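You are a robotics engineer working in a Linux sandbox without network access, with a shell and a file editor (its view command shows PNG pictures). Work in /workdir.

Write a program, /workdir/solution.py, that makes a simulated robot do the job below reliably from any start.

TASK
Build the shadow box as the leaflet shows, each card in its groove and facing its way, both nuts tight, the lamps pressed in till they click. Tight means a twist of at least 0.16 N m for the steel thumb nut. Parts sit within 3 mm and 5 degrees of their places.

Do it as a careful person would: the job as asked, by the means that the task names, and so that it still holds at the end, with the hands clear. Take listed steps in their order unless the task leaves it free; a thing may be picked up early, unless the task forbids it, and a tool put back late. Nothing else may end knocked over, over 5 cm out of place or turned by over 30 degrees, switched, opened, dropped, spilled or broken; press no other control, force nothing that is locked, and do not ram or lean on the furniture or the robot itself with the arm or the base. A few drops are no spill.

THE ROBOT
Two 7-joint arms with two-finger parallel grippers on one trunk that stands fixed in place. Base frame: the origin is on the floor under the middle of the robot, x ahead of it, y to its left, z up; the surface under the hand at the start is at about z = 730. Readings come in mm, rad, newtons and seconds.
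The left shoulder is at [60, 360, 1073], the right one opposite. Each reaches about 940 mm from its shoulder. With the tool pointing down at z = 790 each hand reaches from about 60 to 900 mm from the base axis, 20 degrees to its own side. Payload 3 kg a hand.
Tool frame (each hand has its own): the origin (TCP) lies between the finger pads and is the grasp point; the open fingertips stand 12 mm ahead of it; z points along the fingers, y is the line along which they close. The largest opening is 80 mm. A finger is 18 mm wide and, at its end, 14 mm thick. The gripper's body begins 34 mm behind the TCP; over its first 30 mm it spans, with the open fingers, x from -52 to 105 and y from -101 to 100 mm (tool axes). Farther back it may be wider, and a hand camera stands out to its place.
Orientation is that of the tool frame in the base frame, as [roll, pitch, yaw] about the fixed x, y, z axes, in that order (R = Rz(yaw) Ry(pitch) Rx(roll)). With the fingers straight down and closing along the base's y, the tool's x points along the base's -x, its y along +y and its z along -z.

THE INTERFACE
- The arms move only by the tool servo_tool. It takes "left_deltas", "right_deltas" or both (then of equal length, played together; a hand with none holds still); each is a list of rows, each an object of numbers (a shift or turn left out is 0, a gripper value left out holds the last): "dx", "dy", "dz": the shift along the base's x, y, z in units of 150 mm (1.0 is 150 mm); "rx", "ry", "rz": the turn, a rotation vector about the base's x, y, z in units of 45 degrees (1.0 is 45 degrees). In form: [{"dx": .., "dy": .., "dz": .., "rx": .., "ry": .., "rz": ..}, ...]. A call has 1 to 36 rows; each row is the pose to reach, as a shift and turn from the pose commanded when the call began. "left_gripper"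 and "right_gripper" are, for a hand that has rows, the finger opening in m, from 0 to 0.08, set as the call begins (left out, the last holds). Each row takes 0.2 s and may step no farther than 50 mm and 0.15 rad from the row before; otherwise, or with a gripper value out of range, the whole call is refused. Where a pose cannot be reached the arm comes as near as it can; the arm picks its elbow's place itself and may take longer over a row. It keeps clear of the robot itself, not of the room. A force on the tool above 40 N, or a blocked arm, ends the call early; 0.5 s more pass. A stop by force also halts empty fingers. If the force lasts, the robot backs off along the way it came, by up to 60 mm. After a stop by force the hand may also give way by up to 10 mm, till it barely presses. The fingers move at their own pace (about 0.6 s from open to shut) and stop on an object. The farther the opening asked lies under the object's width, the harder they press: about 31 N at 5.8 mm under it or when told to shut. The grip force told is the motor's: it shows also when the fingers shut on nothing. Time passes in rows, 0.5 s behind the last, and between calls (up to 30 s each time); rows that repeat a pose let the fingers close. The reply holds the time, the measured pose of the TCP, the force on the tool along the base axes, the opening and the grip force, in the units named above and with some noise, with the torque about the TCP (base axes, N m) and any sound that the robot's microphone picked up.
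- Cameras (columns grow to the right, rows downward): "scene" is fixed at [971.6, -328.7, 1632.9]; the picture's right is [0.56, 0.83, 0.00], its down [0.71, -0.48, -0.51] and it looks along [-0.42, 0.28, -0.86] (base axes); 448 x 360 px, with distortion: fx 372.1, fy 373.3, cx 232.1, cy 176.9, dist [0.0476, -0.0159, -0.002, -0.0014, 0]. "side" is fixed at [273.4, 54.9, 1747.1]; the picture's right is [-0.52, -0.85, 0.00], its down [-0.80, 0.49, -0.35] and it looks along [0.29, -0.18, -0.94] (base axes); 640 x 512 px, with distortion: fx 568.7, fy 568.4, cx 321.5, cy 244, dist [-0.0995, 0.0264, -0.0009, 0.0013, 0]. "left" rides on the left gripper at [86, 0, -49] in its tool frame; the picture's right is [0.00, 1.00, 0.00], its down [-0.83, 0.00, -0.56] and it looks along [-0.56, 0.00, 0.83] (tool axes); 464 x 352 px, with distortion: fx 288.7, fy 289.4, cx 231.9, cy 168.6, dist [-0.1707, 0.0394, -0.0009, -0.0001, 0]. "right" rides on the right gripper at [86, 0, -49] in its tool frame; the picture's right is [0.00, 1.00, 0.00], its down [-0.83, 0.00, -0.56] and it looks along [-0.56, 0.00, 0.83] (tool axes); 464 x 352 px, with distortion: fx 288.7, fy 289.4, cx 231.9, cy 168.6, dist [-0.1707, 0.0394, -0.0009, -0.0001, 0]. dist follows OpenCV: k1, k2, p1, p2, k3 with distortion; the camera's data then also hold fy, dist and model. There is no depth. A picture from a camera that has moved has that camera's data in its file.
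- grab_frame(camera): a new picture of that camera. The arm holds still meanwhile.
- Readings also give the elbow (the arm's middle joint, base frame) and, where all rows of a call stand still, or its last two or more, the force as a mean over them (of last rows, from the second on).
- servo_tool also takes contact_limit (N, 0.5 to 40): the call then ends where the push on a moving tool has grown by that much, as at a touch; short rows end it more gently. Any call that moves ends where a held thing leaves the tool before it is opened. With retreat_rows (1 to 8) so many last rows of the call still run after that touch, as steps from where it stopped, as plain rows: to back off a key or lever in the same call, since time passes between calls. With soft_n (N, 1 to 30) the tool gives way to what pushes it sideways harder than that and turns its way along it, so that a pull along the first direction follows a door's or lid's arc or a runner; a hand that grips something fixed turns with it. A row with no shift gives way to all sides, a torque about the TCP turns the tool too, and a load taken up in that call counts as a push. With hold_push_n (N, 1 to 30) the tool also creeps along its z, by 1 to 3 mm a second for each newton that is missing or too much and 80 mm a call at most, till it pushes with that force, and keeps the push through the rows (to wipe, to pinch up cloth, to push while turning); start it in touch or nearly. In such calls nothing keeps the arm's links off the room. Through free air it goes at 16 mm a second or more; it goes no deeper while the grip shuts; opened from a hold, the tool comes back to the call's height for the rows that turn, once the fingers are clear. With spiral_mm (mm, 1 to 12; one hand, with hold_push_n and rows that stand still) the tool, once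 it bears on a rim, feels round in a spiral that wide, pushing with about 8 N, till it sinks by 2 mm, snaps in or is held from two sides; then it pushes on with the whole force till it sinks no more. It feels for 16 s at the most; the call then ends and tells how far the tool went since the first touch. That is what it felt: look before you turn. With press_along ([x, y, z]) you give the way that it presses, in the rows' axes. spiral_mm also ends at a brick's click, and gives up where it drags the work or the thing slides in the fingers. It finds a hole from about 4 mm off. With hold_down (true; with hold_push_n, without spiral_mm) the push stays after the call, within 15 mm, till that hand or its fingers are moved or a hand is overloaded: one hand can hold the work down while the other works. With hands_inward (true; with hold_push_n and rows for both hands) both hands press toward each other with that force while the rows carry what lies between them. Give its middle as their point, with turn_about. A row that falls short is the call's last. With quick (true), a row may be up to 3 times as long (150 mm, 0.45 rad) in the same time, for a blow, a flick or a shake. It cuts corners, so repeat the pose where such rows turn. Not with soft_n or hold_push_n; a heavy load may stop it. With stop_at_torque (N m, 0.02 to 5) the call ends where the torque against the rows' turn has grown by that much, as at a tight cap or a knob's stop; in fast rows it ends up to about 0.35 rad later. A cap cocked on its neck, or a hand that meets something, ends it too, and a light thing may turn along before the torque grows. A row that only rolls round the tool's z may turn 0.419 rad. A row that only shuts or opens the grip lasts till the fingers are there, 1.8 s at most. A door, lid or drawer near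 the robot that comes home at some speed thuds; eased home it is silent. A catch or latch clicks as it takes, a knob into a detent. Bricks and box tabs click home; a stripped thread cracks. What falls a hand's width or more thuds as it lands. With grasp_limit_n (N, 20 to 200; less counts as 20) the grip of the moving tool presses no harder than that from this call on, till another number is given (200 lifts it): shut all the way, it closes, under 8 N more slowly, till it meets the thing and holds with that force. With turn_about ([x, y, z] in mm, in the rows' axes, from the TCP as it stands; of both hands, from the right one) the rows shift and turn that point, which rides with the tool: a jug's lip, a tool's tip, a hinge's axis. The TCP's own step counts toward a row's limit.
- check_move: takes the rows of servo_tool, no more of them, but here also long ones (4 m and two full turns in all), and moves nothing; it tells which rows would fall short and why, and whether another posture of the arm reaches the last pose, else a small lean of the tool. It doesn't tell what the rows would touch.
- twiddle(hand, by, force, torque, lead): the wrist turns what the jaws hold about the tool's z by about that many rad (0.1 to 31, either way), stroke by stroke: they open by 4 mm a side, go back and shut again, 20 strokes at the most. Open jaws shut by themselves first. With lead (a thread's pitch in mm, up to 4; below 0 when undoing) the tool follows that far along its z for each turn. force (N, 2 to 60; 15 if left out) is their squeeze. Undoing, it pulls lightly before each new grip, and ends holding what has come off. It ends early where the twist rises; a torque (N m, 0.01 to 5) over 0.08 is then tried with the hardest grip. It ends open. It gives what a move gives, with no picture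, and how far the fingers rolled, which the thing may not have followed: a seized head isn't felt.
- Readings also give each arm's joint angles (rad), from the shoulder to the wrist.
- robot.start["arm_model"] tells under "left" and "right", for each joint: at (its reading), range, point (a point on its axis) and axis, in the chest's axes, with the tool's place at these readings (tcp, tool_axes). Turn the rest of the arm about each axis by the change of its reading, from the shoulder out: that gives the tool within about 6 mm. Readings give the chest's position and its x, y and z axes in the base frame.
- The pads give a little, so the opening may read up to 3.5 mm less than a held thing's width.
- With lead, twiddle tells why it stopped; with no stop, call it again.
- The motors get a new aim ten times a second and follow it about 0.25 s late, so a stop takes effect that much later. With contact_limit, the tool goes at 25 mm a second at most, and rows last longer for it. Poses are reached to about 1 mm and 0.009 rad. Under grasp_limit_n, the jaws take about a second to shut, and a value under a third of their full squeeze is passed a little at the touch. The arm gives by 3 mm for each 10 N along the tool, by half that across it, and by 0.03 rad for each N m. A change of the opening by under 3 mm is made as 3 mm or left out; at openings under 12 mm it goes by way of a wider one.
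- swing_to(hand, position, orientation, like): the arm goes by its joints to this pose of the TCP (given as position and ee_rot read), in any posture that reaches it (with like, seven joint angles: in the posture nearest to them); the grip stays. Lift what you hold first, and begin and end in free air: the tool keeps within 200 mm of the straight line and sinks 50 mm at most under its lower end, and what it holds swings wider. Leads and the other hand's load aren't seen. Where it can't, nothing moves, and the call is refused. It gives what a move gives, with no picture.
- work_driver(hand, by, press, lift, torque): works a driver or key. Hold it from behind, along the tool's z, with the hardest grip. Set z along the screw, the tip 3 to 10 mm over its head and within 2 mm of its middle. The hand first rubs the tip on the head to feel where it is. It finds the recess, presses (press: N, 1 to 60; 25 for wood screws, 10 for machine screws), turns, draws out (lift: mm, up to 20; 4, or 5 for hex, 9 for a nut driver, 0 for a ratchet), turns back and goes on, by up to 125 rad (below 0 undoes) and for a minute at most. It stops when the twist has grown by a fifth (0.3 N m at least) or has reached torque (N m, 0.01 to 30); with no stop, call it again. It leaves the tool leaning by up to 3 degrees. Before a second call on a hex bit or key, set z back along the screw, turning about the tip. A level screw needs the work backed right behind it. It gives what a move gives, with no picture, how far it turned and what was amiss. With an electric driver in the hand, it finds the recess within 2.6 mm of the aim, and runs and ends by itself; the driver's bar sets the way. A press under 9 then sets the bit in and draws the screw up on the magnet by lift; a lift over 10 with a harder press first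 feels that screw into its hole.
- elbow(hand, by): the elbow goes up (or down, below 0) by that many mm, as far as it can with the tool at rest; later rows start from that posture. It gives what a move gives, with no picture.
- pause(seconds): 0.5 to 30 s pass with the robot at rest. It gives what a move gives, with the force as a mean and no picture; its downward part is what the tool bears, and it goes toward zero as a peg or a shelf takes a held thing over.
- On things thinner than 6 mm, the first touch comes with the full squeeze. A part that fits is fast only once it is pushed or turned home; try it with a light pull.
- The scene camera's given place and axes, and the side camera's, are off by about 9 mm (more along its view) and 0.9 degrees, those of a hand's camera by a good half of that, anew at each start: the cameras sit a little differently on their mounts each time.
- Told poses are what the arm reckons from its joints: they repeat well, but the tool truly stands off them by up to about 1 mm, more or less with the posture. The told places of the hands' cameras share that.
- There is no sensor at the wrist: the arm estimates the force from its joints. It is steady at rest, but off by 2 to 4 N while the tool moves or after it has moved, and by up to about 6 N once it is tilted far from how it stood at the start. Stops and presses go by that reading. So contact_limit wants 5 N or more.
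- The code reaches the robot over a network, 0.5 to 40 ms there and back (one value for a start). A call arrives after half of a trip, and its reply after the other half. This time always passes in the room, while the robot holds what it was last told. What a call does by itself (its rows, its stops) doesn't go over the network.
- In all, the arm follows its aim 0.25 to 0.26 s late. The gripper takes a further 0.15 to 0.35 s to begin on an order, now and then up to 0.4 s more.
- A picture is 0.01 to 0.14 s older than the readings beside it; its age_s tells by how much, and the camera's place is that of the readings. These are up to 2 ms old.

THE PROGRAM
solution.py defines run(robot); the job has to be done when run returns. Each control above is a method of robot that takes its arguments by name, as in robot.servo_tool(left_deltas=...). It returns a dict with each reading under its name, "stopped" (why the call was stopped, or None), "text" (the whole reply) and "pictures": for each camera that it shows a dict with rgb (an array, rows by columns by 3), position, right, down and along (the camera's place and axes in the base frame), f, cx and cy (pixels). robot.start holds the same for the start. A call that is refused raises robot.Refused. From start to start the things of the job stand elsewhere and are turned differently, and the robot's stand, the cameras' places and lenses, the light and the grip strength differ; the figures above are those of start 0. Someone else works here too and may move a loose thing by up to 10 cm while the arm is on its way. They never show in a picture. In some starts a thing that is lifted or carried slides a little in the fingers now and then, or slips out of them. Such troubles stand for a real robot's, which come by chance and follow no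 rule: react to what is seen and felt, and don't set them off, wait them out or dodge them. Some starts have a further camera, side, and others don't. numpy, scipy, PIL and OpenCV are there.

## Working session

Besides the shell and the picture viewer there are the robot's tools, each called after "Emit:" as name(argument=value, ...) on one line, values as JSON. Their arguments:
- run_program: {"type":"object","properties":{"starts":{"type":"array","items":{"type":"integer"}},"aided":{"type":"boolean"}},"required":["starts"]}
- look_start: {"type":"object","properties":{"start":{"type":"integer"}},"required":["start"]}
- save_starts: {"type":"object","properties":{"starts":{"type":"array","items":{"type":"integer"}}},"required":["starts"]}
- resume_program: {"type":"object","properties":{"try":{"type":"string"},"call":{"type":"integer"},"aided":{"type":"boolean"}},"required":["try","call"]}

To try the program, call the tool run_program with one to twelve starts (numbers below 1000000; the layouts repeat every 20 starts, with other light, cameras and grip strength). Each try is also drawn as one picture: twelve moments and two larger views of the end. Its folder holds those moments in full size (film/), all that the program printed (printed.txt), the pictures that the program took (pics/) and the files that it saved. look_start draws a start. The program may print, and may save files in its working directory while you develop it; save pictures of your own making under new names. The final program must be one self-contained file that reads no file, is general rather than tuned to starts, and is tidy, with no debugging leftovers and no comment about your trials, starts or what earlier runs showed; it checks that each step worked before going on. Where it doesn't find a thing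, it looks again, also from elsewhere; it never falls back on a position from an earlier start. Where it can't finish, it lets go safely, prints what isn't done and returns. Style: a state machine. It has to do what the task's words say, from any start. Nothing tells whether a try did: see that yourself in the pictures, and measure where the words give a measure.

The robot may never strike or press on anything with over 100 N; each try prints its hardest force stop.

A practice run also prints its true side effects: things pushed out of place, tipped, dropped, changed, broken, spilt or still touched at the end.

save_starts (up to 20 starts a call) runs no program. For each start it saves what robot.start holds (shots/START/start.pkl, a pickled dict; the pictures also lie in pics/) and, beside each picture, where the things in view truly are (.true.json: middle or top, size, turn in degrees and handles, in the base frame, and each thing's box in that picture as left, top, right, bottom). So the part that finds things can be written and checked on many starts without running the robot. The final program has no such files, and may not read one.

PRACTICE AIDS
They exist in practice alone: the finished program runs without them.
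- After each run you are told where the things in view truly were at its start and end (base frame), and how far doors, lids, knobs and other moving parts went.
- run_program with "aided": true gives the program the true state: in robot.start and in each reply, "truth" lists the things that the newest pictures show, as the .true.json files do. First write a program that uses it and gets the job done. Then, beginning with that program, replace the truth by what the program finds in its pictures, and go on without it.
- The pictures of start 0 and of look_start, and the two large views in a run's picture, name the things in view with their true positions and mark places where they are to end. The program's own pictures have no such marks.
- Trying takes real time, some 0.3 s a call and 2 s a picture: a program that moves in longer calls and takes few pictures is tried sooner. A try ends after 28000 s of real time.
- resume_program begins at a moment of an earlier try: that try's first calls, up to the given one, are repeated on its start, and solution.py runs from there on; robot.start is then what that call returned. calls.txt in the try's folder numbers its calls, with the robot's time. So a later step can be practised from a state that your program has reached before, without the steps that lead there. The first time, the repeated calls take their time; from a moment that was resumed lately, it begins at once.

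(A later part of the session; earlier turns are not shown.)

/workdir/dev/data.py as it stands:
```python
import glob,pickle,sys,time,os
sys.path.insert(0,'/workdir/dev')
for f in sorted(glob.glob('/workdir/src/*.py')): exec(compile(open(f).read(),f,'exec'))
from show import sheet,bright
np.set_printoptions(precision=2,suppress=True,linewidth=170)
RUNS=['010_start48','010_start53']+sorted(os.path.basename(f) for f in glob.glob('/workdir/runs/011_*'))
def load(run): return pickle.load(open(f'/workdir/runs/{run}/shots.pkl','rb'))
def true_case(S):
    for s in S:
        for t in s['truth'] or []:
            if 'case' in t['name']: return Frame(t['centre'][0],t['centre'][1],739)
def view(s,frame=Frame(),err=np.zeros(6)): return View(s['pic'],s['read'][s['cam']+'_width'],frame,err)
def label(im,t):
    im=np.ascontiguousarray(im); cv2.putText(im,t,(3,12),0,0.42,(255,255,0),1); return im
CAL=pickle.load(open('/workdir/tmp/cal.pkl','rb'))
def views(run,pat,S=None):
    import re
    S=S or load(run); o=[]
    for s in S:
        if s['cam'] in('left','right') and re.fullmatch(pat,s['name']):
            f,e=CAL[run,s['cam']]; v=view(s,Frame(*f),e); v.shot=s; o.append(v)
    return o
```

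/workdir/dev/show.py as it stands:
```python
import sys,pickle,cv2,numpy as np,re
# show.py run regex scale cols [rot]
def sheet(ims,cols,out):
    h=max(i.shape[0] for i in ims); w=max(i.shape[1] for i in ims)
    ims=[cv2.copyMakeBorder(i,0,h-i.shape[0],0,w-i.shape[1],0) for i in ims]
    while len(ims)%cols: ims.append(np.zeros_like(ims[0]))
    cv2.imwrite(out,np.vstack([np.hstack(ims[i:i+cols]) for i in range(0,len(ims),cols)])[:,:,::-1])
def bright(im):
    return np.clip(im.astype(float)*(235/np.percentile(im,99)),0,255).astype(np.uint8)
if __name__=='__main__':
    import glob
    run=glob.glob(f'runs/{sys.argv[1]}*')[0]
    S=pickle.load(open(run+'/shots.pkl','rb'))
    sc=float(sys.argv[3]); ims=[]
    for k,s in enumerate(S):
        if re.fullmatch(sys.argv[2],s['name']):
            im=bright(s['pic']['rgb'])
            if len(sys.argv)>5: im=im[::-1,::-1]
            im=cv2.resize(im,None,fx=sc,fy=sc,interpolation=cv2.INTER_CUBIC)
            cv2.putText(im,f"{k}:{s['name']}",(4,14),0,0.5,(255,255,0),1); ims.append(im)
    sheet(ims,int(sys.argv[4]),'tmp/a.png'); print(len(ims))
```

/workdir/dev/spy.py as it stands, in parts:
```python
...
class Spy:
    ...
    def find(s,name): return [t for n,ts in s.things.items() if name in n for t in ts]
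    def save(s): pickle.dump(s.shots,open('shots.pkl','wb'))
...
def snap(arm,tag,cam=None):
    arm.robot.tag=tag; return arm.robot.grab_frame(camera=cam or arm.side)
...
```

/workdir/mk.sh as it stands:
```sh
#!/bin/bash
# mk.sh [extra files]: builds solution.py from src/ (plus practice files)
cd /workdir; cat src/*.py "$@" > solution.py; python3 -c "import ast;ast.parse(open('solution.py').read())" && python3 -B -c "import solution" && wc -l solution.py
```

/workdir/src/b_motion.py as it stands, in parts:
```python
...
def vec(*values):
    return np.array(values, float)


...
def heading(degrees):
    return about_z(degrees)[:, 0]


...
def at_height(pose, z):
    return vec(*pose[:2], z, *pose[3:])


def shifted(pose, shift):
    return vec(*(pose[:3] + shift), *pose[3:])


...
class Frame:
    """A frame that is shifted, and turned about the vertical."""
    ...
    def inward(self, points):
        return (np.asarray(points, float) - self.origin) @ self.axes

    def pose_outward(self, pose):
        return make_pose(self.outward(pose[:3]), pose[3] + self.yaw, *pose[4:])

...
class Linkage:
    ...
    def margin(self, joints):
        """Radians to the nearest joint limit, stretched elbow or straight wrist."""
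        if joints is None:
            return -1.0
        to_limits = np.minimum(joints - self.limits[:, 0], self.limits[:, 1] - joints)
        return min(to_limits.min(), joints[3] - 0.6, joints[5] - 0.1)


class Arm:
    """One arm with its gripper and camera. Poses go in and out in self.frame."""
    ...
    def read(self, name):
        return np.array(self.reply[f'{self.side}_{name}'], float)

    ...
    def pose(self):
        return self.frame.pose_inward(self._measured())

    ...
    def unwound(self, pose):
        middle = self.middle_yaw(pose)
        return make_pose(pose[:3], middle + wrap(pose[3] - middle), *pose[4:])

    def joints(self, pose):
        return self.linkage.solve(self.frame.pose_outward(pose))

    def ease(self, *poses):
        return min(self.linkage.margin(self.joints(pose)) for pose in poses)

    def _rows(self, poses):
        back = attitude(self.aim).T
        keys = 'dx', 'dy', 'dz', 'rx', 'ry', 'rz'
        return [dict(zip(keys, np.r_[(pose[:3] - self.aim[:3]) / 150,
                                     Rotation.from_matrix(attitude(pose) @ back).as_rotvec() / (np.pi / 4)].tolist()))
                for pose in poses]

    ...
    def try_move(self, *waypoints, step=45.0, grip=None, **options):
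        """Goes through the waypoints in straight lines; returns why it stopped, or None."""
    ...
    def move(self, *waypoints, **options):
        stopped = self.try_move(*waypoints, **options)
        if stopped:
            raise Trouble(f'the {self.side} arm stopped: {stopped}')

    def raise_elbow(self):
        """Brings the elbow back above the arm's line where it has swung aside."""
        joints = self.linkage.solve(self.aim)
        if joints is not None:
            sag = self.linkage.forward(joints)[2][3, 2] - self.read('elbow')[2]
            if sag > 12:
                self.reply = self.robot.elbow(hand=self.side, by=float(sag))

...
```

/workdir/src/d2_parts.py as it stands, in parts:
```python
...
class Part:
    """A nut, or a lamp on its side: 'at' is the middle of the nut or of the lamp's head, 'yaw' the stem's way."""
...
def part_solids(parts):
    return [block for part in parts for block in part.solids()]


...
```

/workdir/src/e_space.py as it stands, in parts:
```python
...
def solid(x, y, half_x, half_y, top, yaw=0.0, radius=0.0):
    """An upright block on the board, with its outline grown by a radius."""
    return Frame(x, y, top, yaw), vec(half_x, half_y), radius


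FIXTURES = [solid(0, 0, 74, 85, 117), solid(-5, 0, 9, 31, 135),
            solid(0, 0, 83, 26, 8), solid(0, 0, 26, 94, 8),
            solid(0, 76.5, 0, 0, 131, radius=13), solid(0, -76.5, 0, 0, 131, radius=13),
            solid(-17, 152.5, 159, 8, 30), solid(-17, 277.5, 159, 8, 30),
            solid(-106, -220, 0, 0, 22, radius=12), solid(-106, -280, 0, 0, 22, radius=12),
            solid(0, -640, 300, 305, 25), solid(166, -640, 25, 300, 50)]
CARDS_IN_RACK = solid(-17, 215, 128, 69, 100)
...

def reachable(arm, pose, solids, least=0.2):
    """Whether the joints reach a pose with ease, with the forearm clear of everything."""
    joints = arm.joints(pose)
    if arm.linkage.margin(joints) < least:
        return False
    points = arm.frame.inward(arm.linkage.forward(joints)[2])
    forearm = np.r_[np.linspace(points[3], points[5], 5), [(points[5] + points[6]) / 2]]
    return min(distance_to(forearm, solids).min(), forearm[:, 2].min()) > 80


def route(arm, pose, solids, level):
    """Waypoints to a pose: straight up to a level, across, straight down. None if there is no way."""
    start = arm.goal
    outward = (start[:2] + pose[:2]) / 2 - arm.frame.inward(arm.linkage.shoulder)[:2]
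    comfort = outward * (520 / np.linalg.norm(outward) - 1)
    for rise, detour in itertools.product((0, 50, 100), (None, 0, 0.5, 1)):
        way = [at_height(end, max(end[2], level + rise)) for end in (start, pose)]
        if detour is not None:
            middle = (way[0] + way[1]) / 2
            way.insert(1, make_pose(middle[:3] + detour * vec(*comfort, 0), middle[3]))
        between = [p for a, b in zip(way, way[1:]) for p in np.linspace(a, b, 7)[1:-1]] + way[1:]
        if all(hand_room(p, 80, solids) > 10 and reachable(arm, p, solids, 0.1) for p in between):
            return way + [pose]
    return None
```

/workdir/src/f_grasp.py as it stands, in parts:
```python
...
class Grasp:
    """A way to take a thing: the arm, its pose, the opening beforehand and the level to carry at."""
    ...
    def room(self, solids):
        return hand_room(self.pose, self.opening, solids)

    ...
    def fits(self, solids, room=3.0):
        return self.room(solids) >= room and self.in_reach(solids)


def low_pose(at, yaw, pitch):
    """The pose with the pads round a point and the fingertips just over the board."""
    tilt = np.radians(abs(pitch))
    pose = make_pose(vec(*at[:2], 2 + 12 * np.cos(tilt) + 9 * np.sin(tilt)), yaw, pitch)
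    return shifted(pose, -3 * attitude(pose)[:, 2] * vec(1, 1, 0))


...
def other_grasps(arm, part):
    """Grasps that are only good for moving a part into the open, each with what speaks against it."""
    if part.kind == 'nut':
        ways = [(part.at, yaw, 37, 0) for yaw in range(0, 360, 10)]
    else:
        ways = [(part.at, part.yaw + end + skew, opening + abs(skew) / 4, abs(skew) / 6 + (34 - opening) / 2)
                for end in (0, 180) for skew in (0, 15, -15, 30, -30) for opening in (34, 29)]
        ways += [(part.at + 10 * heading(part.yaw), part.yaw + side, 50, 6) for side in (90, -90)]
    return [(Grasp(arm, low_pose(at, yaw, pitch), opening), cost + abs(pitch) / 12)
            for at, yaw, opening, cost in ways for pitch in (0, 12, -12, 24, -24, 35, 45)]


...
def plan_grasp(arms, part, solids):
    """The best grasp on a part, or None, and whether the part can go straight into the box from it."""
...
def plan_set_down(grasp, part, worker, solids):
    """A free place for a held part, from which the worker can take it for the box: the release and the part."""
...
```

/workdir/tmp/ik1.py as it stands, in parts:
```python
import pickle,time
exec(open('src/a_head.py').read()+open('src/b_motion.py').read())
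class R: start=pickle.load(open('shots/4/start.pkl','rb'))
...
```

```bash
cd /workdir && cat > dev/fake.py <<'E'
exec(open('/workdir/dev/data.py').read())
import json
class Fake:
    def __init__(s,i): s.start=pickle.load(open(f'/workdir/shots/{i}/start.pkl','rb'))
def layout(i):
    th={}
    for f in glob.glob(f'/workdir/shots/{i}/pics/*.true.json'):
        for t in json.load(open(f))['things']: th[(t['name'],tuple(t['centre']))]=t
    L=list(th.values()); c=[t for t in L if 'case' in t['name']][0]; F=Frame(*c['centre'][:2],739)
    r=Fake(i); A=[Arm(r,'right'),Arm(r,'left')]
    for a in A: a.frame=F
    return F,A,[(k,F.inward(t['centre'])) for t in L for k in('nut','lamp') if k in t['name']]
E
cat > tmp/t5.py <<'E'
exec(open('/workdir/dev/fake.py').read())
for i in range(20):
    F,A,T=layout(i); print(i,F.origin[:2],'card ease L',[round(A[1].ease(vec(-143+36*k,215,92,-90,0,0),vec(-143+36*k,215,236,-90,0,0)),2) for k in(0,1,2,3,7)],'R',[round(A[0].ease(vec(-143+36*k,215,92,90,0,0),vec(-143+36*k,215,236,90,0,0)),2) for k in(0,1,2,3,7)])
    for n,(k,c) in enumerate(T):
        others=[Part('nut',c2) for m,(k2,c2) in enumerate(T) if m!=n and (k=='nut' or k2=='lamp')]
        solids=FIXTURES+part_solids(others); o=[]; t0=time.time()
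        for yaw in ([0] if k=='nut' else range(0,360,45)):
            p=Part(k,c-(10*heading(yaw) if k=='lamp' else 0),yaw)
            g,w=plan_grasp(A,p,solids)
            if g is None: o.append('NONE'); continue
            s=f"{g.arm.side[0]}{'*' if w else ''}{g.pose[3]:.0f}/{g.pose[4]:.0f}r{g.room(solids):.0f}"
            if not w:
                r,m=plan_set_down(g,p,A[0],solids)
                s+='>X' if r is None else f'>{m.yaw}'
            o.append(s)
        print('    ',k,np.round(c[:2]),' '.join(o),f'{(time.time()-t0)/len(o):.1f}s')
E
time python3 tmp/t5.py
```

```text
0 [638. -55.] card ease L [np.float64(0.31), np.float64(0.36), np.float64(0.41), np.float64(0.46), np.float64(0.74)] R [np.float64(0.65), np.float64(0.71), np.float64(0.77), np.float64(0.6), -1.0]
     nut [-130. -273.] r160/-12r10>105 0.3s
     lamp [109. -60.] NONE NONE NONE NONE NONE NONE NONE NONE 0.3s
     nut [-139.  -10.] r*10/0r11 0.0s
     lamp [-166. -215.] r-0/12r20>105 r45/12r21>105 r90/12r13>105 r135/-12r13>105 r180/-12r20>105 r45/12r11>105 r90/12r16>105 r*135/45r11 0.2s
1 [488. -55.] card ease L [np.float64(0.15), np.float64(0.19), np.float64(0.22), np.float64(0.26), np.float64(0.46)] R [np.float64(0.49), np.float64(0.52), np.float64(0.56), np.float64(0.6), np.float64(0.63)]
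     nut [-164. -230.] r0/24r14>105 0.9s
     lamp [-119. -103.] l*-180/45r11 l*-135/45r11 r-75/45r8>105 r-75/45r8>105 l-195/35r13>X l-135/45r8>X l-90/35r13>X r150/45r11>105 0.3s
     nut [-109.   -4.] r180/45r5>75 0.7s
     lamp [-121. -247.] r90/35r5>165 NONE l-75/0r8>105 r-75/35r6>105 r90/35r5>75 r60/24r6>105 r60/24r6>105 NONE 0.3s
2 [438.  -5.] card ease L [np.float64(-0.06), np.float64(0.04), np.float64(0.13), np.float64(0.18), np.float64(0.36)] R [np.float64(0.53), np.float64(0.56), np.float64(0.59), np.float64(0.63), np.float64(0.61)]
     nut [-164. -205.] r80/35r14>X 2.2s
     lamp [-155. -285.] r30/35r5>X r30/35r3>X r-0/35r4>75 r-15/35r4>105 r0/35r7>105 r15/35r8>105 r75/45r4>105 l-45/0r19>135 0.4s
     nut [-170.   68.] r0/12r15>X 1.6s
     lamp [ -83. -261.] NONE r45/24r4>105 l-180/0r2>105 r165/-24r2>135 r180/-24r9>135 r225/-24r2>135 r90/24r5>105 NONE 0.2s
3 [538. -55.] card ease L [np.float64(0.2), np.float64(0.23), np.float64(0.28), np.float64(0.32), np.float64(0.54)] R [np.float64(0.53), np.float64(0.57), np.float64(0.62), np.float64(0.67), np.float64(0.28)]
     nut [-169. -158.] r0/12r24>105 0.4s
     lamp [ -53. -244.] r90/12r7>-105 r60/12r10>105 r75/12r10>105 r45/12r6>105 r195/-12r11>105 r45/12r17>105 r90/12r10>105 r-60/12r11>105 0.2s
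     nut [-159.  -44.] r0/12r17>105 0.3s
     lamp [ -68. -281.] r195/-12r7>-105 r195/-12r6>-105 r-60/12r6>105 r120/-12r7>105 r30/35r2>105 r45/12r5>105 r60/12r4>105 r45/12r4>-105 0.2s
4 [538.  -5.] card ease L [np.float64(0.17), np.float64(0.21), np.float64(0.25), np.float64(0.3), np.float64(0.51)] R [np.float64(0.62), np.float64(0.66), np.float64(0.71), np.float64(0.76), -1.0]
     nut [-124.  -40.] r190/45r9>105 0.3s
     lamp [-101.    9.] r*180/45r7 r195/45r2>105 NONE NONE NONE NONE NONE r165/45r2>105 0.2s
     nut [ -49. -186.] r50/12r10>-105 0.3s
     lamp [-169. -256.] r0/24r14>105 r45/24r14>105 r90/24r17>105 r-45/24r14>105 r180/-24r15>135 r225/-24r11>135 r90/24r11>105 r-45/24r14>105 0.2s
5 [538.  45.] card ease L [np.float64(0.16), np.float64(0.19), np.float64(0.23), np.float64(0.28), np.float64(0.49)] R [np.float64(0.72), np.float64(0.76), np.float64(0.67), np.float64(0.51), -1.0]
     nut [-131. -101.] r160/24r19>105 0.3s
     lamp [145. -43.] NONE NONE NONE NONE NONE NONE NONE NONE 0.3s
     nut [-170. -204.] r0/12r25>105 0.4s
     lamp [ -68. -140.] r180/35r9>105 l-150/35r14>75 r*-90/45r10 r-60/35r11>105 r90/-24r17>-105 l-150/45r11>X r90/-24r15>X r105/-24r16>X 0.2s
6 [488.  -5.] card ease L [np.float64(0.07), np.float64(0.16), np.float64(0.2), np.float64(0.24), np.float64(0.43)] R [np.float64(0.57), np.float64(0.6), np.float64(0.64), np.float64(0.69), np.float64(0.29)]
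     nut [-142. -215.] r0/24r14>105 0.7s
     lamp [-108.   57.] r195/45r2>105 r195/45r4>105 NONE NONE NONE NONE NONE r120/35r3>105 0.3s
     nut [ 117. -101.] NONE 0.7s
     lamp [ -60. -222.] r0/12r17>105 r15/12r13>105 r180/-12r20>105 r135/-12r19>105 r*0/45r10 r45/12r19>105 r-0/12r20>-105 r-30/12r9>105 0.2s
7 [538.  -5.] card ease L [np.float64(0.17), np.float64(0.21), np.float64(0.25), np.float64(0.3), np.float64(0.51)] R [np.float64(0.62), np.float64(0.66), np.float64(0.71), np.float64(0.76), -1.0]
     nut [-118.   30.] r180/45r11>105 0.3s
     lamp [-113. -188.] l-15/0r4>135 NONE NONE r105/-24r3>135 NONE r60/12r11>105 r75/12r10>105 NONE 0.3s
     nut [-151. -252.] r-60/24r10>105 0.4s
     lamp [-154. -201.] r0/12r23>105 r45/12r13>105 r180/-12r20>105 r165/-12r6>105 r180/-12r9>105 r195/-12r10>105 r0/12r20>-105 r*135/45r6 0.2s
8 [438.  95.] card ease L [np.float64(-0.18), np.float64(-0.07), np.float64(0.04), np.float64(0.15), np.float64(0.33)] R [np.float64(0.73), np.float64(0.76), np.float64(0.7), np.float64(0.59), -1.0]
     nut [-107. -104.] r170/35r12>75 0.7s
     lamp [ -44. -132.] r-90/45r11>75 r195/45r5>105 r*-90/45r11 r105/-24r18>135 r-90/45r11>X l-135/45r9>X r-90/45r7>X r105/-24r8>X 0.2s
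     nut [-158.    4.] r0/12r16>135 0.6s
     lamp [-138. -261.] r0/24r11>105 r15/24r10>105 r0/24r7>75 r-30/24r9>105 r150/-24r2>135 NONE r90/24r5>105 r120/35r6>105 0.2s
9 [538.  45.] card ease L [np.float64(0.16), np.float64(0.19), np.float64(0.23), np.float64(0.28), np.float64(0.49)] R [np.float64(0.72), np.float64(0.76), np.float64(0.67), np.float64(0.51), -1.0]
     nut [-113. -120.] r170/35r14>105 0.4s
     lamp [-169.   94.] r*180/45r11 r45/0r15>105 r105/12r12>105 r-45/0r18>105 r0/0r8>105 r210/0r6>105 r105/0r13>105 r-45/12r10>105 0.2s
     nut [  63. -121.] r90/-24r8>105 0.4s
     lamp [-158. -139.] r*180/45r11 r45/12r24>105 r*-90/45r11 r135/45r11>X r180/-12r18>105 r45/12r20>105 r-90/24r29>105 r*135/45r11 0.1s
10 [488. -55.] card ease L [np.float64(0.15), np.float64(0.19), np.float64(0.22), np.float64(0.26), np.float64(0.45)] R [np.float64(0.49), np.float64(0.52), np.float64(0.56), np.float64(0.6), np.float64(0.63)]
     nut [-110.  -84.] r160/45r4>75 0.7s
     lamp [ -72. -186.] r90/-24r9>75 r45/12r20>105 r75/12r9>105 r135/-12r5>105 r90/-24r9>-105 r60/12r24>105 r-90/24r13>105 r-45/24r5>105 0.2s
     nut [ -55. -115.] NONE 0.7s
     lamp [-135.   21.] r*180/45r11 r195/45r11>105 r180/35r14>165 r150/45r11>X r180/45r11>X r195/45r11>X r180/35r14>75 r*135/45r10 0.2s
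11 [ 488. -105.] card ease L [np.float64(0.19), np.float64(0.22), np.float64(0.25), np.float64(0.29), np.float64(0.49)] R [np.float64(0.42), np.float64(0.45), np.float64(0.48), np.float64(0.52), np.float64(0.74)]
     nut [131. -53.] NONE 0.7s
     lamp [-161. -195.] r15/24r15>105 r30/35r10>X r75/45r9>X r-45/35r6>105 r180/-24r10>135 r45/24r11>105 r75/35r8>105 r-60/45r7>X 0.3s
     nut [-117.   83.] r200/45r6>75 0.7s
     lamp [ -64. -188.] r90/-24r8>75 r45/12r21>75 r60/12r17>75 r135/-12r10>105 r-30/35r12>105 r45/12r8>105 r-90/24r11>105 r135/-12r9>-75 0.2s
12 [538.  -5.] card ease L [np.float64(0.17), np.float64(0.21), np.float64(0.25), np.float64(0.3), np.float64(0.51)] R [np.float64(0.62), np.float64(0.66), np.float64(0.71), np.float64(0.76), -1.0]
     nut [ -46. -221.] r-0/12r20>105 0.4s
     lamp [-164.  -86.] r*180/45r11 r45/12r22>105 r*-90/45r11 r135/35r13>X r-0/12r12>105 r45/12r7>105 r-90/45r3>X r*135/45r7 0.2s
     nut [-110. -138.] r80/-24r12>105 0.4s
     lamp [-169.  -30.] r*180/45r11 r135/12r14>-105 r120/45r11>X r135/24r9>105 r0/12r13>105 r15/12r14>105 r120/45r11>105 r*135/45r11 0.2s
13 [538.  -5.] card ease L [np.float64(0.17), np.float64(0.21), np.float64(0.25), np.float64(0.3), np.float64(0.51)] R [np.float64(0.62), np.float64(0.66), np.float64(0.71), np.float64(0.76), -1.0]
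     nut [-166. -203.] r0/12r23>105 0.4s
     lamp [ -75. -226.] r165/-12r10>-75 r135/-12r5>105 r180/-12r13>105 r135/-12r13>105 r*-0/45r6 r210/-12r11>105 r-0/12r13>-105 r-15/12r6>105 0.2s
     nut [133.  95.] NONE 0.7s
     lamp [105. -58.] NONE NONE NONE NONE NONE NONE NONE NONE 0.3s
14 [488. -55.] card ease L [np.float64(0.15), np.float64(0.19), np.float64(0.22), np.float64(0.26), np.float64(0.46)] R [np.float64(0.49), np.float64(0.52), np.float64(0.56), np.float64(0.6), np.float64(0.63)]
     nut [ -59. -135.] r100/-24r19>75 0.6s
     lamp [-102.  -56.] r*180/45r8 r195/45r3>105 NONE NONE NONE NONE NONE r165/45r3>105 0.3s
     nut [-169.  -35.] r0/12r24>45 0.6s
     lamp [ -45. -294.] r-0/12r10>105 r60/12r8>105 r90/24r11>105 r120/-12r8>105 r180/-12r10>105 r45/12r14>105 r*90/45r11 r-45/12r10>105 0.2s
15 [588.  95.] card ease L [np.float64(0.2), np.float64(0.24), np.float64(0.28), np.float64(0.33), np.float64(0.57)] R [np.float64(0.41), np.float64(0.16), -1.0, -1.0, -1.0]
     nut [-165. -128.] r0/12r23>105 0.4s
     lamp [ -45. -267.] r0/12r20>105 r45/12r20>105 r90/0r14>105 r135/0r23>105 r180/0r23>105 r*45/45r11 r90/0r14>105 r-45/0r14>105 0.2s
     nut [107. -31.] NONE 0.7s
     lamp [-165.    4.] r*180/45r11 r45/0r11>105 r0/0r38>105 r-30/0r13>105 r-0/0r29>105 r30/0r13>105 r-0/0r38>105 r*135/45r11 0.1s
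16 [488. -55.] card ease L [np.float64(0.15), np.float64(0.19), np.float64(0.22), np.float64(0.26), np.float64(0.45)] R [np.float64(0.49), np.float64(0.52), np.float64(0.56), np.float64(0.6), np.float64(0.63)]
     nut [-131.   36.] r190/45r11>75 0.7s
     lamp [ -90. -264.] NONE r45/24r5>105 NONE NONE r180/-12r3>105 r75/24r5>105 r90/24r2>105 NONE 0.3s
     nut [135. -58.] NONE 0.7s
     lamp [-158.  -30.] r0/12r23>105 r15/12r21>105 r0/12r16>105 r135/45r11>X r0/12r6>105 r195/45r11>X r0/12r16>-105 r*135/45r11 0.2s
17 [488.  -5.] card ease L [np.float64(0.07), np.float64(0.16), np.float64(0.2), np.float64(0.24), np.float64(0.43)] R [np.float64(0.57), np.float64(0.6), np.float64(0.64), np.float64(0.69), np.float64(0.3)]
     nut [-117.  -81.] r-90/45r7>X 1.2s
     lamp [-167. -218.] r0/24r14>105 r45/24r18>105 r90/35r10>X r150/-24r13>135 r180/-24r15>135 r225/-24r11>135 r90/35r11>105 r-15/24r14>105 0.2s
     nut [140. -42.] NONE 0.7s
     lamp [-172.  -65.] r0/12r37>105 r45/12r13>105 r0/12r27>105 r135/24r16>105 r-0/12r17>105 r30/12r13>105 r0/12r27>-105 r*135/45r11 0.2s
18 [488. -55.] card ease L [np.float64(0.15), np.float64(0.19), np.float64(0.22), np.float64(0.26), np.float64(0.46)] R [np.float64(0.49), np.float64(0.52), np.float64(0.56), np.float64(0.6), np.float64(0.63)]
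     nut [-98. -82.] NONE 0.7s
     lamp [-166.  -16.] r0/12r31>105 r30/12r8>105 r0/12r21>105 r135/24r10>105 r0/12r14>105 r15/12r11>105 r-0/12r21>-105 r*135/45r11 0.2s
     nut [103. -60.] NONE 0.7s
     lamp [-140. -137.] l*-180/45r11 r75/24r3>105 l-90/0r32>105 l-195/12r21>165 r15/12r15>105 r60/12r11>105 r60/12r17>105 r-60/45r4>X 0.3s
19 [588.  -5.] card ease L [np.float64(0.23), np.float64(0.27), np.float64(0.32), np.float64(0.36), np.float64(0.6)] R [np.float64(0.68), np.float64(0.73), np.float64(0.75), np.float64(0.59), -1.0]
     nut [-171.   28.] r*40/0r15 0.0s
     lamp [-141. -165.] r*180/45r11 r45/12r14>105 r90/12r23>105 r135/-24r12>135 r195/-12r13>105 r45/12r17>105 r90/12r14>105 r*135/45r10 0.1s
     nut [-142. -285.] r0/12r10>105 0.4s
     lamp [-124.  -51.] r*180/45r11 l*-135/45r11 r180/45r11>165 r165/45r11>X r180/45r10>X l-135/45r11>X r180/45r11>75 r150/35r10>105 0.2s
real	1m33.806s
user	1m33.870s
sys	0m0.088s
```

```bash
cd /workdir && cat > tmp/t6.py <<'E'
exec(open('/workdir/dev/fake.py').read())
F,A,T=layout(4); R=A[0]; k=R.linkage
print(k.limits, k.points, k.axes, k.at,k.tcp)
R.frame=Frame(0,0,739)
for d in (280,300,330,360,400,450,500,600,700,780,800):
    o=[]
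    for h in(14,100,185,236,300):
        j=R.joints(vec(60+d,-360,h,45,0,0)); o.append(None if j is None else j[[1,3,5]])
    print(d,*o)
E
python3 tmp/t6.py
```

```text
[[-2.86  2.86]
 [-1.73  1.73]
 [-2.86  2.86]
 [ 0.1   3.04]
 [-2.86  2.86]
 [-0.58  3.12]
 [-3.65  2.08]] [[  60.14 -359.88 1073.  ]
 [  60.14 -359.88 1073.  ]
 [  59.84 -359.88 1389.  ]
 [ 140.24 -341.54 1389.1 ]
 [ 500.   -259.4  1254.6 ]
 [ 500.   -259.4  1254.6 ]
 [ 585.9  -239.77 1147.6 ]] [[ 0.    0.    1.  ]
 [-0.15  0.99  0.  ]
 [-0.   -0.    1.  ]
 [-0.22  0.97 -0.  ]
 [ 0.83  0.19 -0.53]
 [-0.22  0.97 -0.  ]
 [ 0.   -0.   -1.  ]] [ 0.15 -0.    0.08  2.13  0.    1.01  0.22] [ 585.9  -239.87 1047.6 ]
280 [ 0.29  3.01 -0.16] [-0.19  3.1   0.24] [-0.61  3.08  0.67] [-0.77  3.01  0.9 ] [-0.88  2.9   1.12]
300 [ 0.3   2.95 -0.11] [-0.14  3.03  0.25] [-0.52  3.02  0.64] [-0.67  2.96  0.86] [-0.79  2.85  1.08]
330 [ 0.32  2.87 -0.05] [-0.07  2.94  0.27] [-0.4   2.93  0.62] [-0.55  2.88  0.81] [-0.66  2.78  1.03]
360 [0.34 2.78 0.01] [-0.    2.85  0.3 ] [-0.3   2.84  0.61] [-0.44  2.79  0.79] [-0.55  2.7   1.  ]
400 [0.38 2.67 0.09] [0.08 2.73 0.34] [-0.18  2.71  0.61] [-0.3   2.67  0.77] [-0.41  2.59  0.97]
450 [0.45 2.51 0.18] [0.18 2.57 0.39] [-0.04  2.55  0.63] [-0.15  2.52  0.78] [-0.25  2.44  0.96]
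500 [0.52 2.35 0.27] [0.28 2.4  0.46] [0.08 2.39 0.67] [-0.01  2.35  0.8 ] [-0.11  2.28  0.97]
600 [0.69 1.98 0.47] [0.49 2.03 0.62] [0.34 2.02 0.79] [0.26 1.99 0.9 ] [0.18 1.92 1.04]
700 [0.91 1.53 0.7 ] [0.75 1.58 0.82] [0.62 1.57 0.96] [0.55 1.53 1.06] [0.5  1.45 1.19]
780 [1.23 0.92 0.99] [1.05 1.02 1.07] [0.94 1.   1.2 ] [0.9  0.93 1.3 ] [0.92 0.74 1.48]
800 None [1.2  0.75 1.19] [1.1  0.72 1.33] [1.14 0.51 1.49] None
```

```bash
cd /workdir && python3 - <<'E'
p='src/b_motion.py'; s=open(p).read()
s=s.replace('''"""Radians to the nearest joint limit, stretched elbow or straight wrist."""''','''"""Radians to the nearest joint limit or to the stretched elbow."""''')
s=s.replace("joints[3] - 0.6, joints[5] - 0.1)","joints[3] - 0.6)")
open(p,'w').write(s)
p='src/e_space.py'; s=open(p).read()
s=s.replace("least=0.2)","least=0.1)").replace("reachable(arm, p, solids, 0.1)","reachable(arm, p, solids, 0.05)")
open(p,'w').write(s)
p='src/f_grasp.py'; s=open(p).read()
s=s.replace("(0, 12, -12, 24, -24, 35, 45)","(0, 12, -12, 24, -24, -32, 35, 45, 50)")
open(p,'w').write(s)
E
cat > dev/ex8.py <<'E'
def go(robot):
    L,R=Arm(robot,'left'),Arm(robot,'right')
    L.move(vec(450,520,1100,0,0,0)); R.move(vec(400,-60,1130,0,0,0)); snap(R,'S1')
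    F=Frame(*robot.find('case')[0]['centre'][:2],739); L.frame=R.frame=F
    solids=FIXTURES+[CARDS_IN_RACK,solid(0,-200,200,130,25)]
    rng=np.random.default_rng(int(F.origin[0]+F.origin[1])); n=0; log=[]
    np.set_printoptions(precision=2)
    while n<45:
        p=R.unwound(shifted(low_pose(vec(rng.uniform(-175,90),rng.uniform(-295,-60)),rng.uniform(-180,180),rng.choice([0,12,-12,24,-24,-32,35,45,45,50])),vec(0,0,30)))
        g=Grasp(R,p,40)
        if not g.fits(solids,4): continue
        way=route(R,p,solids,200)
        if way is None: print('noway',R.goal,p); n+=0.2; continue
        n+=1
        c=robot.check_move(right_deltas=R._rows([F.pose_outward(w) for w in way]))
        t0=R.reply['clock']; s=R.try_move(*way,grip=40); q=R.read('joint angles'); j=R.joints(p); miss=R.pose-p
        f=R.read('contact_force')
        bad=s or np.abs(miss).max()>1.5 or c.get('right hand would fall short')
        log.append(dict(p=p,q=q,j=j,s=s,miss=miss,c=c['text'],way=way,f=f,t=R.reply['clock']-t0))
        if bad: print('BAD',np.round(p),s,miss,'chk',c.get('right hand would fall short'),q,j)
        R.try_move(at_height(R.goal,200)); R.raise_elbow()
    pickle.dump(log,open('ik.pkl','wb'))
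E
./mk.sh dev/spy.py dev/ex8.py
```

```text
891 solution.py
```

Emit:
run_program(starts=[2,11], aided=true)

```text
start 2: the program crashed; ended at 0 s after 0 calls; force stops 0; side effects: none; picture: runs/012_start2/film.png
truly, at the start (base frame, mm): clear pane middle [475.0, 210.0, 789.0], turned -90.0 degrees; white scene card middle [367.0, 210.0, 789.0], turned -90.0 degrees; red scene card middle [295.0, 210.0, 789.0], turned -90.0 degrees; green scene card middle [511.0, 210.0, 789.0], turned -90.0 degrees; teal scene card middle [403.0, 210.0, 789.0], turned -90.0 degrees; grey scene card middle [331.0, 210.0, 789.0], turned -90.0 degrees; gold scene card middle [439.0, 210.0, 789.0], turned -90.0 degrees; blue scene card middle [547.0, 210.0, 789.0], turned -90.0 degrees; shadow box lid middle [498.0, -220.0, 751.0], turned -90.0 degrees; steel thumb nut middle [274.0, -210.0, 745.0], turned 167.0 degrees; push-in lamp middle [283.0, -290.0, 750.0], turned -139.0 degrees; steel thumb nut middle [268.0, 63.0, 745.0], turned 30.0 degrees; push-in lamp middle [355.0, -266.0, 750.0], turned 134.0 degrees; shadow box case middle [438.0, -5.0, 803.0], turned -90.0 degrees; shadow box leaflet middle [706.0, -5.0, 872.0], turned -90.0 degrees; shadow box project board middle [527.0, -5.0, 749.0], turned -90.0 degrees
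truly, at the end (base frame, mm): clear pane middle [475.0, 210.0, 789.0], turned -90.0 degrees; white scene card middle [367.0, 210.0, 789.0], turned -90.0 degrees; red scene card middle [295.0, 210.0, 789.0], turned -90.0 degrees; green scene card middle [511.0, 210.0, 789.0], turned -90.0 degrees; teal scene card middle [403.0, 210.0, 789.0], turned -90.0 degrees; grey scene card middle [331.0, 210.0, 789.0], turned -90.0 degrees; gold scene card middle [439.0, 210.0, 789.0], turned -90.0 degrees; blue scene card middle [547.0, 210.0, 789.0], turned -90.0 degrees; shadow box lid middle [498.0, -220.0, 751.0], turned -90.0 degrees; steel thumb nut middle [274.0, -210.0, 745.0], turned 167.0 degrees; push-in lamp middle [283.0, -290.0, 750.0], turned -139.0 degrees; steel thumb nut middle [268.0, 63.0, 745.0], turned 30.0 degrees; push-in lamp middle [355.0, -266.0, 750.0], turned 134.0 degrees; shadow box case middle [438.0, -5.0, 803.0], turned -90.0 degrees; shadow box leaflet middle [706.0, -5.0, 872.0], turned -90.0 degrees; shadow box project board middle [527.0, -5.0, 749.0], turned -90.0 degrees
Traceback (most recent call last):
KeyError: 'run'

start 11: the program crashed; ended at 0 s after 0 calls; force stops 0; side effects: none; picture: runs/012_start11/film.png
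truly, at the start (base frame, mm): clear pane middle [525.0, 110.0, 789.0], turned -90.0 degrees; white scene card middle [417.0, 110.0, 789.0], turned -90.0 degrees; red scene card middle [345.0, 110.0, 789.0], turned -90.0 degrees; green scene card middle [561.0, 110.0, 789.0], turned -90.0 degrees; teal scene card middle [453.0, 110.0, 789.0], turned -90.0 degrees; grey scene card middle [381.0, 110.0, 789.0], turned -90.0 degrees; gold scene card middle [489.0, 110.0, 789.0], turned -90.0 degrees; blue scene card middle [597.0, 110.0, 789.0], turned -90.0 degrees; shadow box lid middle [548.0, -320.0, 751.0], turned -90.0 degrees; steel thumb nut middle [619.0, -158.0, 745.0], turned 79.0 degrees; push-in lamp middle [327.0, -300.0, 750.0], turned -87.0 degrees; steel thumb nut middle [371.0, -22.0, 745.0], turned -178.0 degrees; push-in lamp middle [424.0, -293.0, 750.0], turned 175.0 degrees; shadow box case middle [488.0, -105.0, 803.0], turned -90.0 degrees; shadow box leaflet middle [756.0, -105.0, 872.0], turned -90.0 degrees; shadow box project board middle [577.0, -105.0, 749.0], turned -90.0 degrees
truly, at the end (base frame, mm): clear pane middle [525.0, 110.0, 789.0], turned -90.0 degrees; white scene card middle [417.0, 110.0, 789.0], turned -90.0 degrees; red scene card middle [345.0, 110.0, 789.0], turned -90.0 degrees; green scene card middle [561.0, 110.0, 789.0], turned -90.0 degrees; teal scene card middle [453.0, 110.0, 789.0], turned -90.0 degrees; grey scene card middle [381.0, 110.0, 789.0], turned -90.0 degrees; gold scene card middle [489.0, 110.0, 789.0], turned -90.0 degrees; blue scene card middle [597.0, 110.0, 789.0], turned -90.0 degrees; shadow box lid middle [548.0, -320.0, 751.0], turned -90.0 degrees; steel thumb nut middle [619.0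, -158.0, 745.0], turned 79.0 degrees; push-in lamp middle [327.0, -300.0, 750.0], turned -87.0 degrees; steel thumb nut middle [371.0, -22.0, 745.0], turned -178.0 degrees; push-in lamp middle [424.0, -293.0, 750.0], turned 175.0 degrees; shadow box case middle [488.0, -105.0, 803.0], turned -90.0 degrees; shadow box leaflet middle [756.0, -105.0, 872.0], turned -90.0 degrees; shadow box project board middle [577.0, -105.0, 749.0], turned -90.0 degrees
Traceback (most recent call last):
KeyError: 'run'
```

```bash
cd /workdir && cat >> dev/spy.py <<'E'
def run(robot):
    robot=Spy(robot)
    try: go(robot)
    finally: robot.save()
E
./mk.sh dev/spy.py dev/ex8.py
```

```text
895 solution.py
```

Emit:
run_program(starts=[2,11], aided=true)

```text
start 2: the program ran to its end; ended at 306 s after 152 calls; force stops 0; side effects: none; picture: runs/013_start2/film.png
truly, at the start (base frame, mm): clear pane middle [475.0, 210.0, 789.0], turned -90.0 degrees; white scene card middle [367.0, 210.0, 789.0], turned -90.0 degrees; red scene card middle [295.0, 210.0, 789.0], turned -90.0 degrees; green scene card middle [511.0, 210.0, 789.0], turned -90.0 degrees; teal scene card middle [403.0, 210.0, 789.0], turned -90.0 degrees; grey scene card middle [331.0, 210.0, 789.0], turned -90.0 degrees; gold scene card middle [439.0, 210.0, 789.0], turned -90.0 degrees; blue scene card middle [547.0, 210.0, 789.0], turned -90.0 degrees; shadow box lid middle [498.0, -220.0, 751.0], turned -90.0 degrees; steel thumb nut middle [274.0, -210.0, 745.0], turned 167.0 degrees; push-in lamp middle [283.0, -290.0, 750.0], turned -139.0 degrees; steel thumb nut middle [268.0, 63.0, 745.0], turned 30.0 degrees; push-in lamp middle [355.0, -266.0, 750.0], turned 134.0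 degrees; shadow box case middle [438.0, -5.0, 803.0], turned -90.0 degrees; shadow box leaflet middle [706.0, -5.0, 872.0], turned -90.0 degrees; shadow box project board middle [527.0, -5.0, 749.0], turned -90.0 degrees
truly, at the end (base frame, mm): clear pane middle [475.0, 210.0, 789.0], turned -90.0 degrees; white scene card middle [367.0, 210.0, 789.0], turned -90.0 degrees; red scene card middle [295.0, 210.0, 789.0], turned -90.0 degrees; green scene card middle [511.0, 210.0, 789.0], turned -90.0 degrees; teal scene card middle [403.0, 210.0, 789.0], turned -90.0 degrees; grey scene card middle [331.0, 210.0, 789.0], turned -90.0 degrees; gold scene card middle [439.0, 210.0, 789.0], turned -90.0 degrees; blue scene card middle [547.0, 210.0, 789.0], turned -90.0 degrees; shadow box lid middle [498.0, -220.0, 751.0], turned -90.0 degrees; steel thumb nut middle [274.0, -210.0, 745.0], turned 167.0 degrees; push-in lamp middle [283.0, -290.0, 750.0], turned -139.0 degrees; steel thumb nut middle [268.0, 63.0, 745.0], turned 30.0 degrees; push-in lamp middle [355.0, -266.0, 750.0], turned 134.0 degrees; orange peg stamp middle [604.0, -362.0, 758.0], turned -90.0 degrees; green peg stamp middle [604.0, -415.0, 758.0], turned -90.0 degrees; purple peg stamp middle [604.0, -468.0, 758.0], turned -90.0 degrees
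BAD [ -31. -196.   46.  134.  -12.    0.] None [-0.01 -0.38 -0.11  0.14 -0.2  -0.21] chk row 2, 3 (row 2: joint 7 at its end (1 is at the shoulder); short by 50.0 mm and 1.152 rad; another posture of the arm reaches the last pose) [ 0.74  0.27 -0.27  2.65  0.78  0.4  -2.6 ] [ 0.45  0.25  0.    2.67  0.62  0.35 -2.49]
BAD [   3. -270.   44.  -81.    0.    0.] None [-1.3  -0.37  0.1   0.06  0.11 -0.09] chk row 2, 3 (row 2: joint 2, 7 at its end (1 is at the shoulder); short by 3.0 mm and 0.052 rad; another posture of the arm reaches the last pose) [ 0.    0.27  0.16  2.72 -0.25  0.16  1.81] [0.22 0.26 0.   2.72 0.   0.15 1.64]
BAD [   3. -270.   44.  176.    0.    0.] None [-0.29  0.43  0.    0.02 -0.23 -0.09] chk row 2, 3 (row 2: joint 2, 7 at its end (1 is at the shoulder); short by 4.0 mm and 0.384 rad; another posture of the arm reaches the last pose) [ 0.46  0.27 -0.17  2.71  0.29  0.17 -3.06] [ 0.22  0.26  0.    2.72  0.    0.15 -2.85]
BAD [-121. -277.   47.   95.   50.    0.] None [ 0.56  0.69 -0.11  0.49  0.42  0.49] chk row 2, 3 (row 2: joint 5, 6 at its end (1 is at the shoulder); short by 32.0 mm and 0.646 rad; another posture of the arm reaches the last pose) [ 0.6   0.28  0.04  2.73 -0.94  0.96 -0.14] [ 0.65  0.27  0.    2.74 -0.93  0.95 -0.14]

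start 11: the program ran to its end; ended at 315 s after 156 calls; force stops 0; side effects: none; picture: runs/013_start11/film.png
truly, at the start (base frame, mm): clear pane middle [525.0, 110.0, 789.0], turned -90.0 degrees; white scene card middle [417.0, 110.0, 789.0], turned -90.0 degrees; red scene card middle [345.0, 110.0, 789.0], turned -90.0 degrees; green scene card middle [561.0, 110.0, 789.0], turned -90.0 degrees; teal scene card middle [453.0, 110.0, 789.0], turned -90.0 degrees; grey scene card middle [381.0, 110.0, 789.0], turned -90.0 degrees; gold scene card middle [489.0, 110.0, 789.0], turned -90.0 degrees; blue scene card middle [597.0, 110.0, 789.0], turned -90.0 degrees; shadow box lid middle [548.0, -320.0, 751.0], turned -90.0 degrees; steel thumb nut middle [619.0, -158.0, 745.0], turned 79.0 degrees; push-in lamp middle [327.0, -300.0, 750.0], turned -87.0 degrees; steel thumb nut middle [371.0, -22.0, 745.0], turned -178.0 degrees; push-in lamp middle [424.0, -293.0, 750.0], turned 175.0 degrees; shadow box case middle [488.0, -105.0, 803.0], turned -90.0 degrees; shadow box leaflet middle [756.0, -105.0, 872.0], turned -90.0 degrees; shadow box project board middle [577.0, -105.0, 749.0], turned -90.0 degrees
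truly, at the end (base frame, mm): clear pane middle [525.0, 110.0, 789.0], turned -90.0 degrees; white scene card middle [417.0, 110.0, 789.0], turned -90.0 degrees; red scene card middle [345.0, 110.0, 789.0], turned -90.0 degrees; green scene card middle [561.0, 110.0, 789.0], turned -90.0 degrees; teal scene card middle [453.0, 110.0, 789.0], turned -90.0 degrees; grey scene card middle [381.0, 110.0, 789.0], turned -90.0 degrees; gold scene card middle [489.0, 110.0, 789.0], turned -90.0 degrees; blue scene card middle [597.0, 110.0, 789.0], turned -90.0 degrees; shadow box lid middle [548.0, -320.0, 751.0], turned -90.0 degrees; steel thumb nut middle [619.0, -158.0, 745.0], turned 79.0 degrees; push-in lamp middle [327.0, -300.0, 750.0], turned -87.0 degrees; steel thumb nut middle [371.0, -22.0, 745.0], turned -178.0 degrees; push-in lamp middle [424.0, -293.0, 750.0], turned 175.0 degrees; orange peg stamp middle [654.0, -462.0, 758.0], turned -90.0 degrees; green peg stamp middle [654.0, -515.0, 758.0], turned -90.0 degrees; gift tray middle [467.0, -595.0, 742.0], turned -90.0 degrees
4  0.05 -0.15  0.09  0.03] chk row 2, 3 (row 2: joint 7 at its end (1 is at the shoulder); short by 33.0 mm and 1.257 rad; another posture of the arm reaches the last pose) [ 0.07  0.44  0.02  2.37 -1.48  0.77 -0.47] [ 0.09  0.44  0.    2.37 -1.47  0.76 -0.47]
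BAD [ -28. -238.   47.  190.  -24.    0.] None [-0.34  0.11  0.38 -0.14 -0.01 -0.03] chk row 3 (row 3: joint 2, 7 at its end (1 is at the shoulder); short by 106.0 mm and 0.017 rad; another posture of the arm reaches the last pose) [ 0.22  0.37 -0.15  2.41  0.02  0.79 -3.26] [ 0.06  0.36  0.    2.41 -0.06  0.78 -3.2 ]
BAD [ -20. -157.   47.  -78.   50.    0.] None [-0.44 -0.05  0.09 -0.11  0.02 -0.21] chk row 2, 3 (row 2: joint 2, 7 at its end (1 is at the shoulder); short by 23.0 mm and 0.576 rad; another posture of the arm reaches the last pose) [-0.19  0.44  0.16  2.41  1.06  0.92  0.39] [-0.03  0.44  0.    2.41  1.12  0.97  0.35]
BAD [  49. -187.   47.  121.  -24.    0.] None [-0.1  -0.23  0.48  0.11  0.11 -0.03] chk row 2, 3 (row 2: joint 7 at its end (1 is at the shoulder); short by 54.0 mm and 1.239 rad; another posture of the arm reaches the last pose) [-0.14  0.46  0.19  2.28  0.46  0.67 -2.46] [ 0.06  0.45  0.    2.27  0.59  0.71 -2.55]
BAD [ -15. -208.   44.  188.    0.    0.] None [-0.37 -0.03  0.    0.08  0.    0.03] chk row 2, 3 (row 2: joint 2, 7 at its end (1 is at the shoulder); short by 6.0 mm and 0.122 rad; another posture of the arm reaches the last pose) [ 0.16  0.3  -0.04  2.65  0.05  0.2  -3.2 ] [ 0.11  0.3   0.    2.65 -0.    0.2  -3.16]
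BAD [ -40. -151.   47.  -58.   24.    0.] None [-0.23  0.71  0.18 -0.15  0.01 -0.09] chk row 2, 3 (row 2: joint 2, 7 at its end (1 is at the shoulder); short by 16.0 mm and 0.628 rad; another posture of the arm reaches the last pose) [-0.2   0.33  0.36  2.55  0.56  0.52  0.64] [0.19 0.31 0.   2.54 0.75 0.59 0.51]
BAD [ -68. -220.   47.  176.  -24.    0.] None [-0.24 -0.37  0.48 -0.1  -0.29 -0.03] chk row 2, 3 (row 2: joint 2, 7 at its end (1 is at the shoulder); short by 6.0 mm and 0.209 rad; another posture of the arm reaches the last pose) [ 0.25  0.3  -0.16  2.54  0.17  0.74 -3.13] [ 0.08  0.29  0.    2.54  0.09  0.72 -3.07]
BAD [ -28. -263.   46.  165.  -12.    0.] None [-0.09 -0.11  0.19  0.02 -0.2  -0.09] chk row 2, 3 (row 2: joint 2, 7 at its end (1 is at the shoulder); short by 7.0 mm and 0.314 rad; another posture of the arm reaches the last pose) [ 0.03  0.3  -0.05  2.56  0.14  0.49 -3.03] [-0.03  0.29  0.    2.57  0.1   0.49 -3.01]
```

```bash
cd /workdir && python3 - <<'E'
import pickle,numpy as np
np.set_printoptions(precision=2,suppress=True,linewidth=170)
for r in('013_start2','013_start11'):
    L=pickle.load(open(f'runs/{r}/ik.pkl','rb'))
    print(r,len(L),'stops',[l['s'] for l in L if l['s']],'max miss',np.abs([l['miss'] for l in L]).max(0),'rms',np.std([l['miss'] for l in L],0))
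    d=np.array([l['q']-l['j'] for l in L]); print(' joint diff max',np.abs(d).max(0),'t max',max(l['t'] for l in L))
    print(' F',np.abs([l['f'] for l in L]).max(0))
E
grep -c noway runs/013_*/printed.txt; grep noway runs/013_*/printed.txt | head
```

```text
013_start2 45 stops [] max miss [1.3  1.11 1.01 0.49 0.42 0.49] rms [0.4  0.42 0.31 0.14 0.14 0.14]
 joint diff max [0.7  0.08 0.64 0.3  2.46 0.61 2.11] t max 13.000000000000028
 F [2.9 3.  2.1]
013_start11 45 stops [] max miss [1.06 0.71 0.89 0.35 0.32 0.38] rms [0.3  0.3  0.31 0.12 0.13 0.14]
 joint diff max [0.76 0.08 0.65 0.11 0.71 0.2  0.54] t max 10.899999999999977
 F [2.9 1.9 1.9]
runs/013_start11/printed.txt:0
runs/013_start2/printed.txt:0
```

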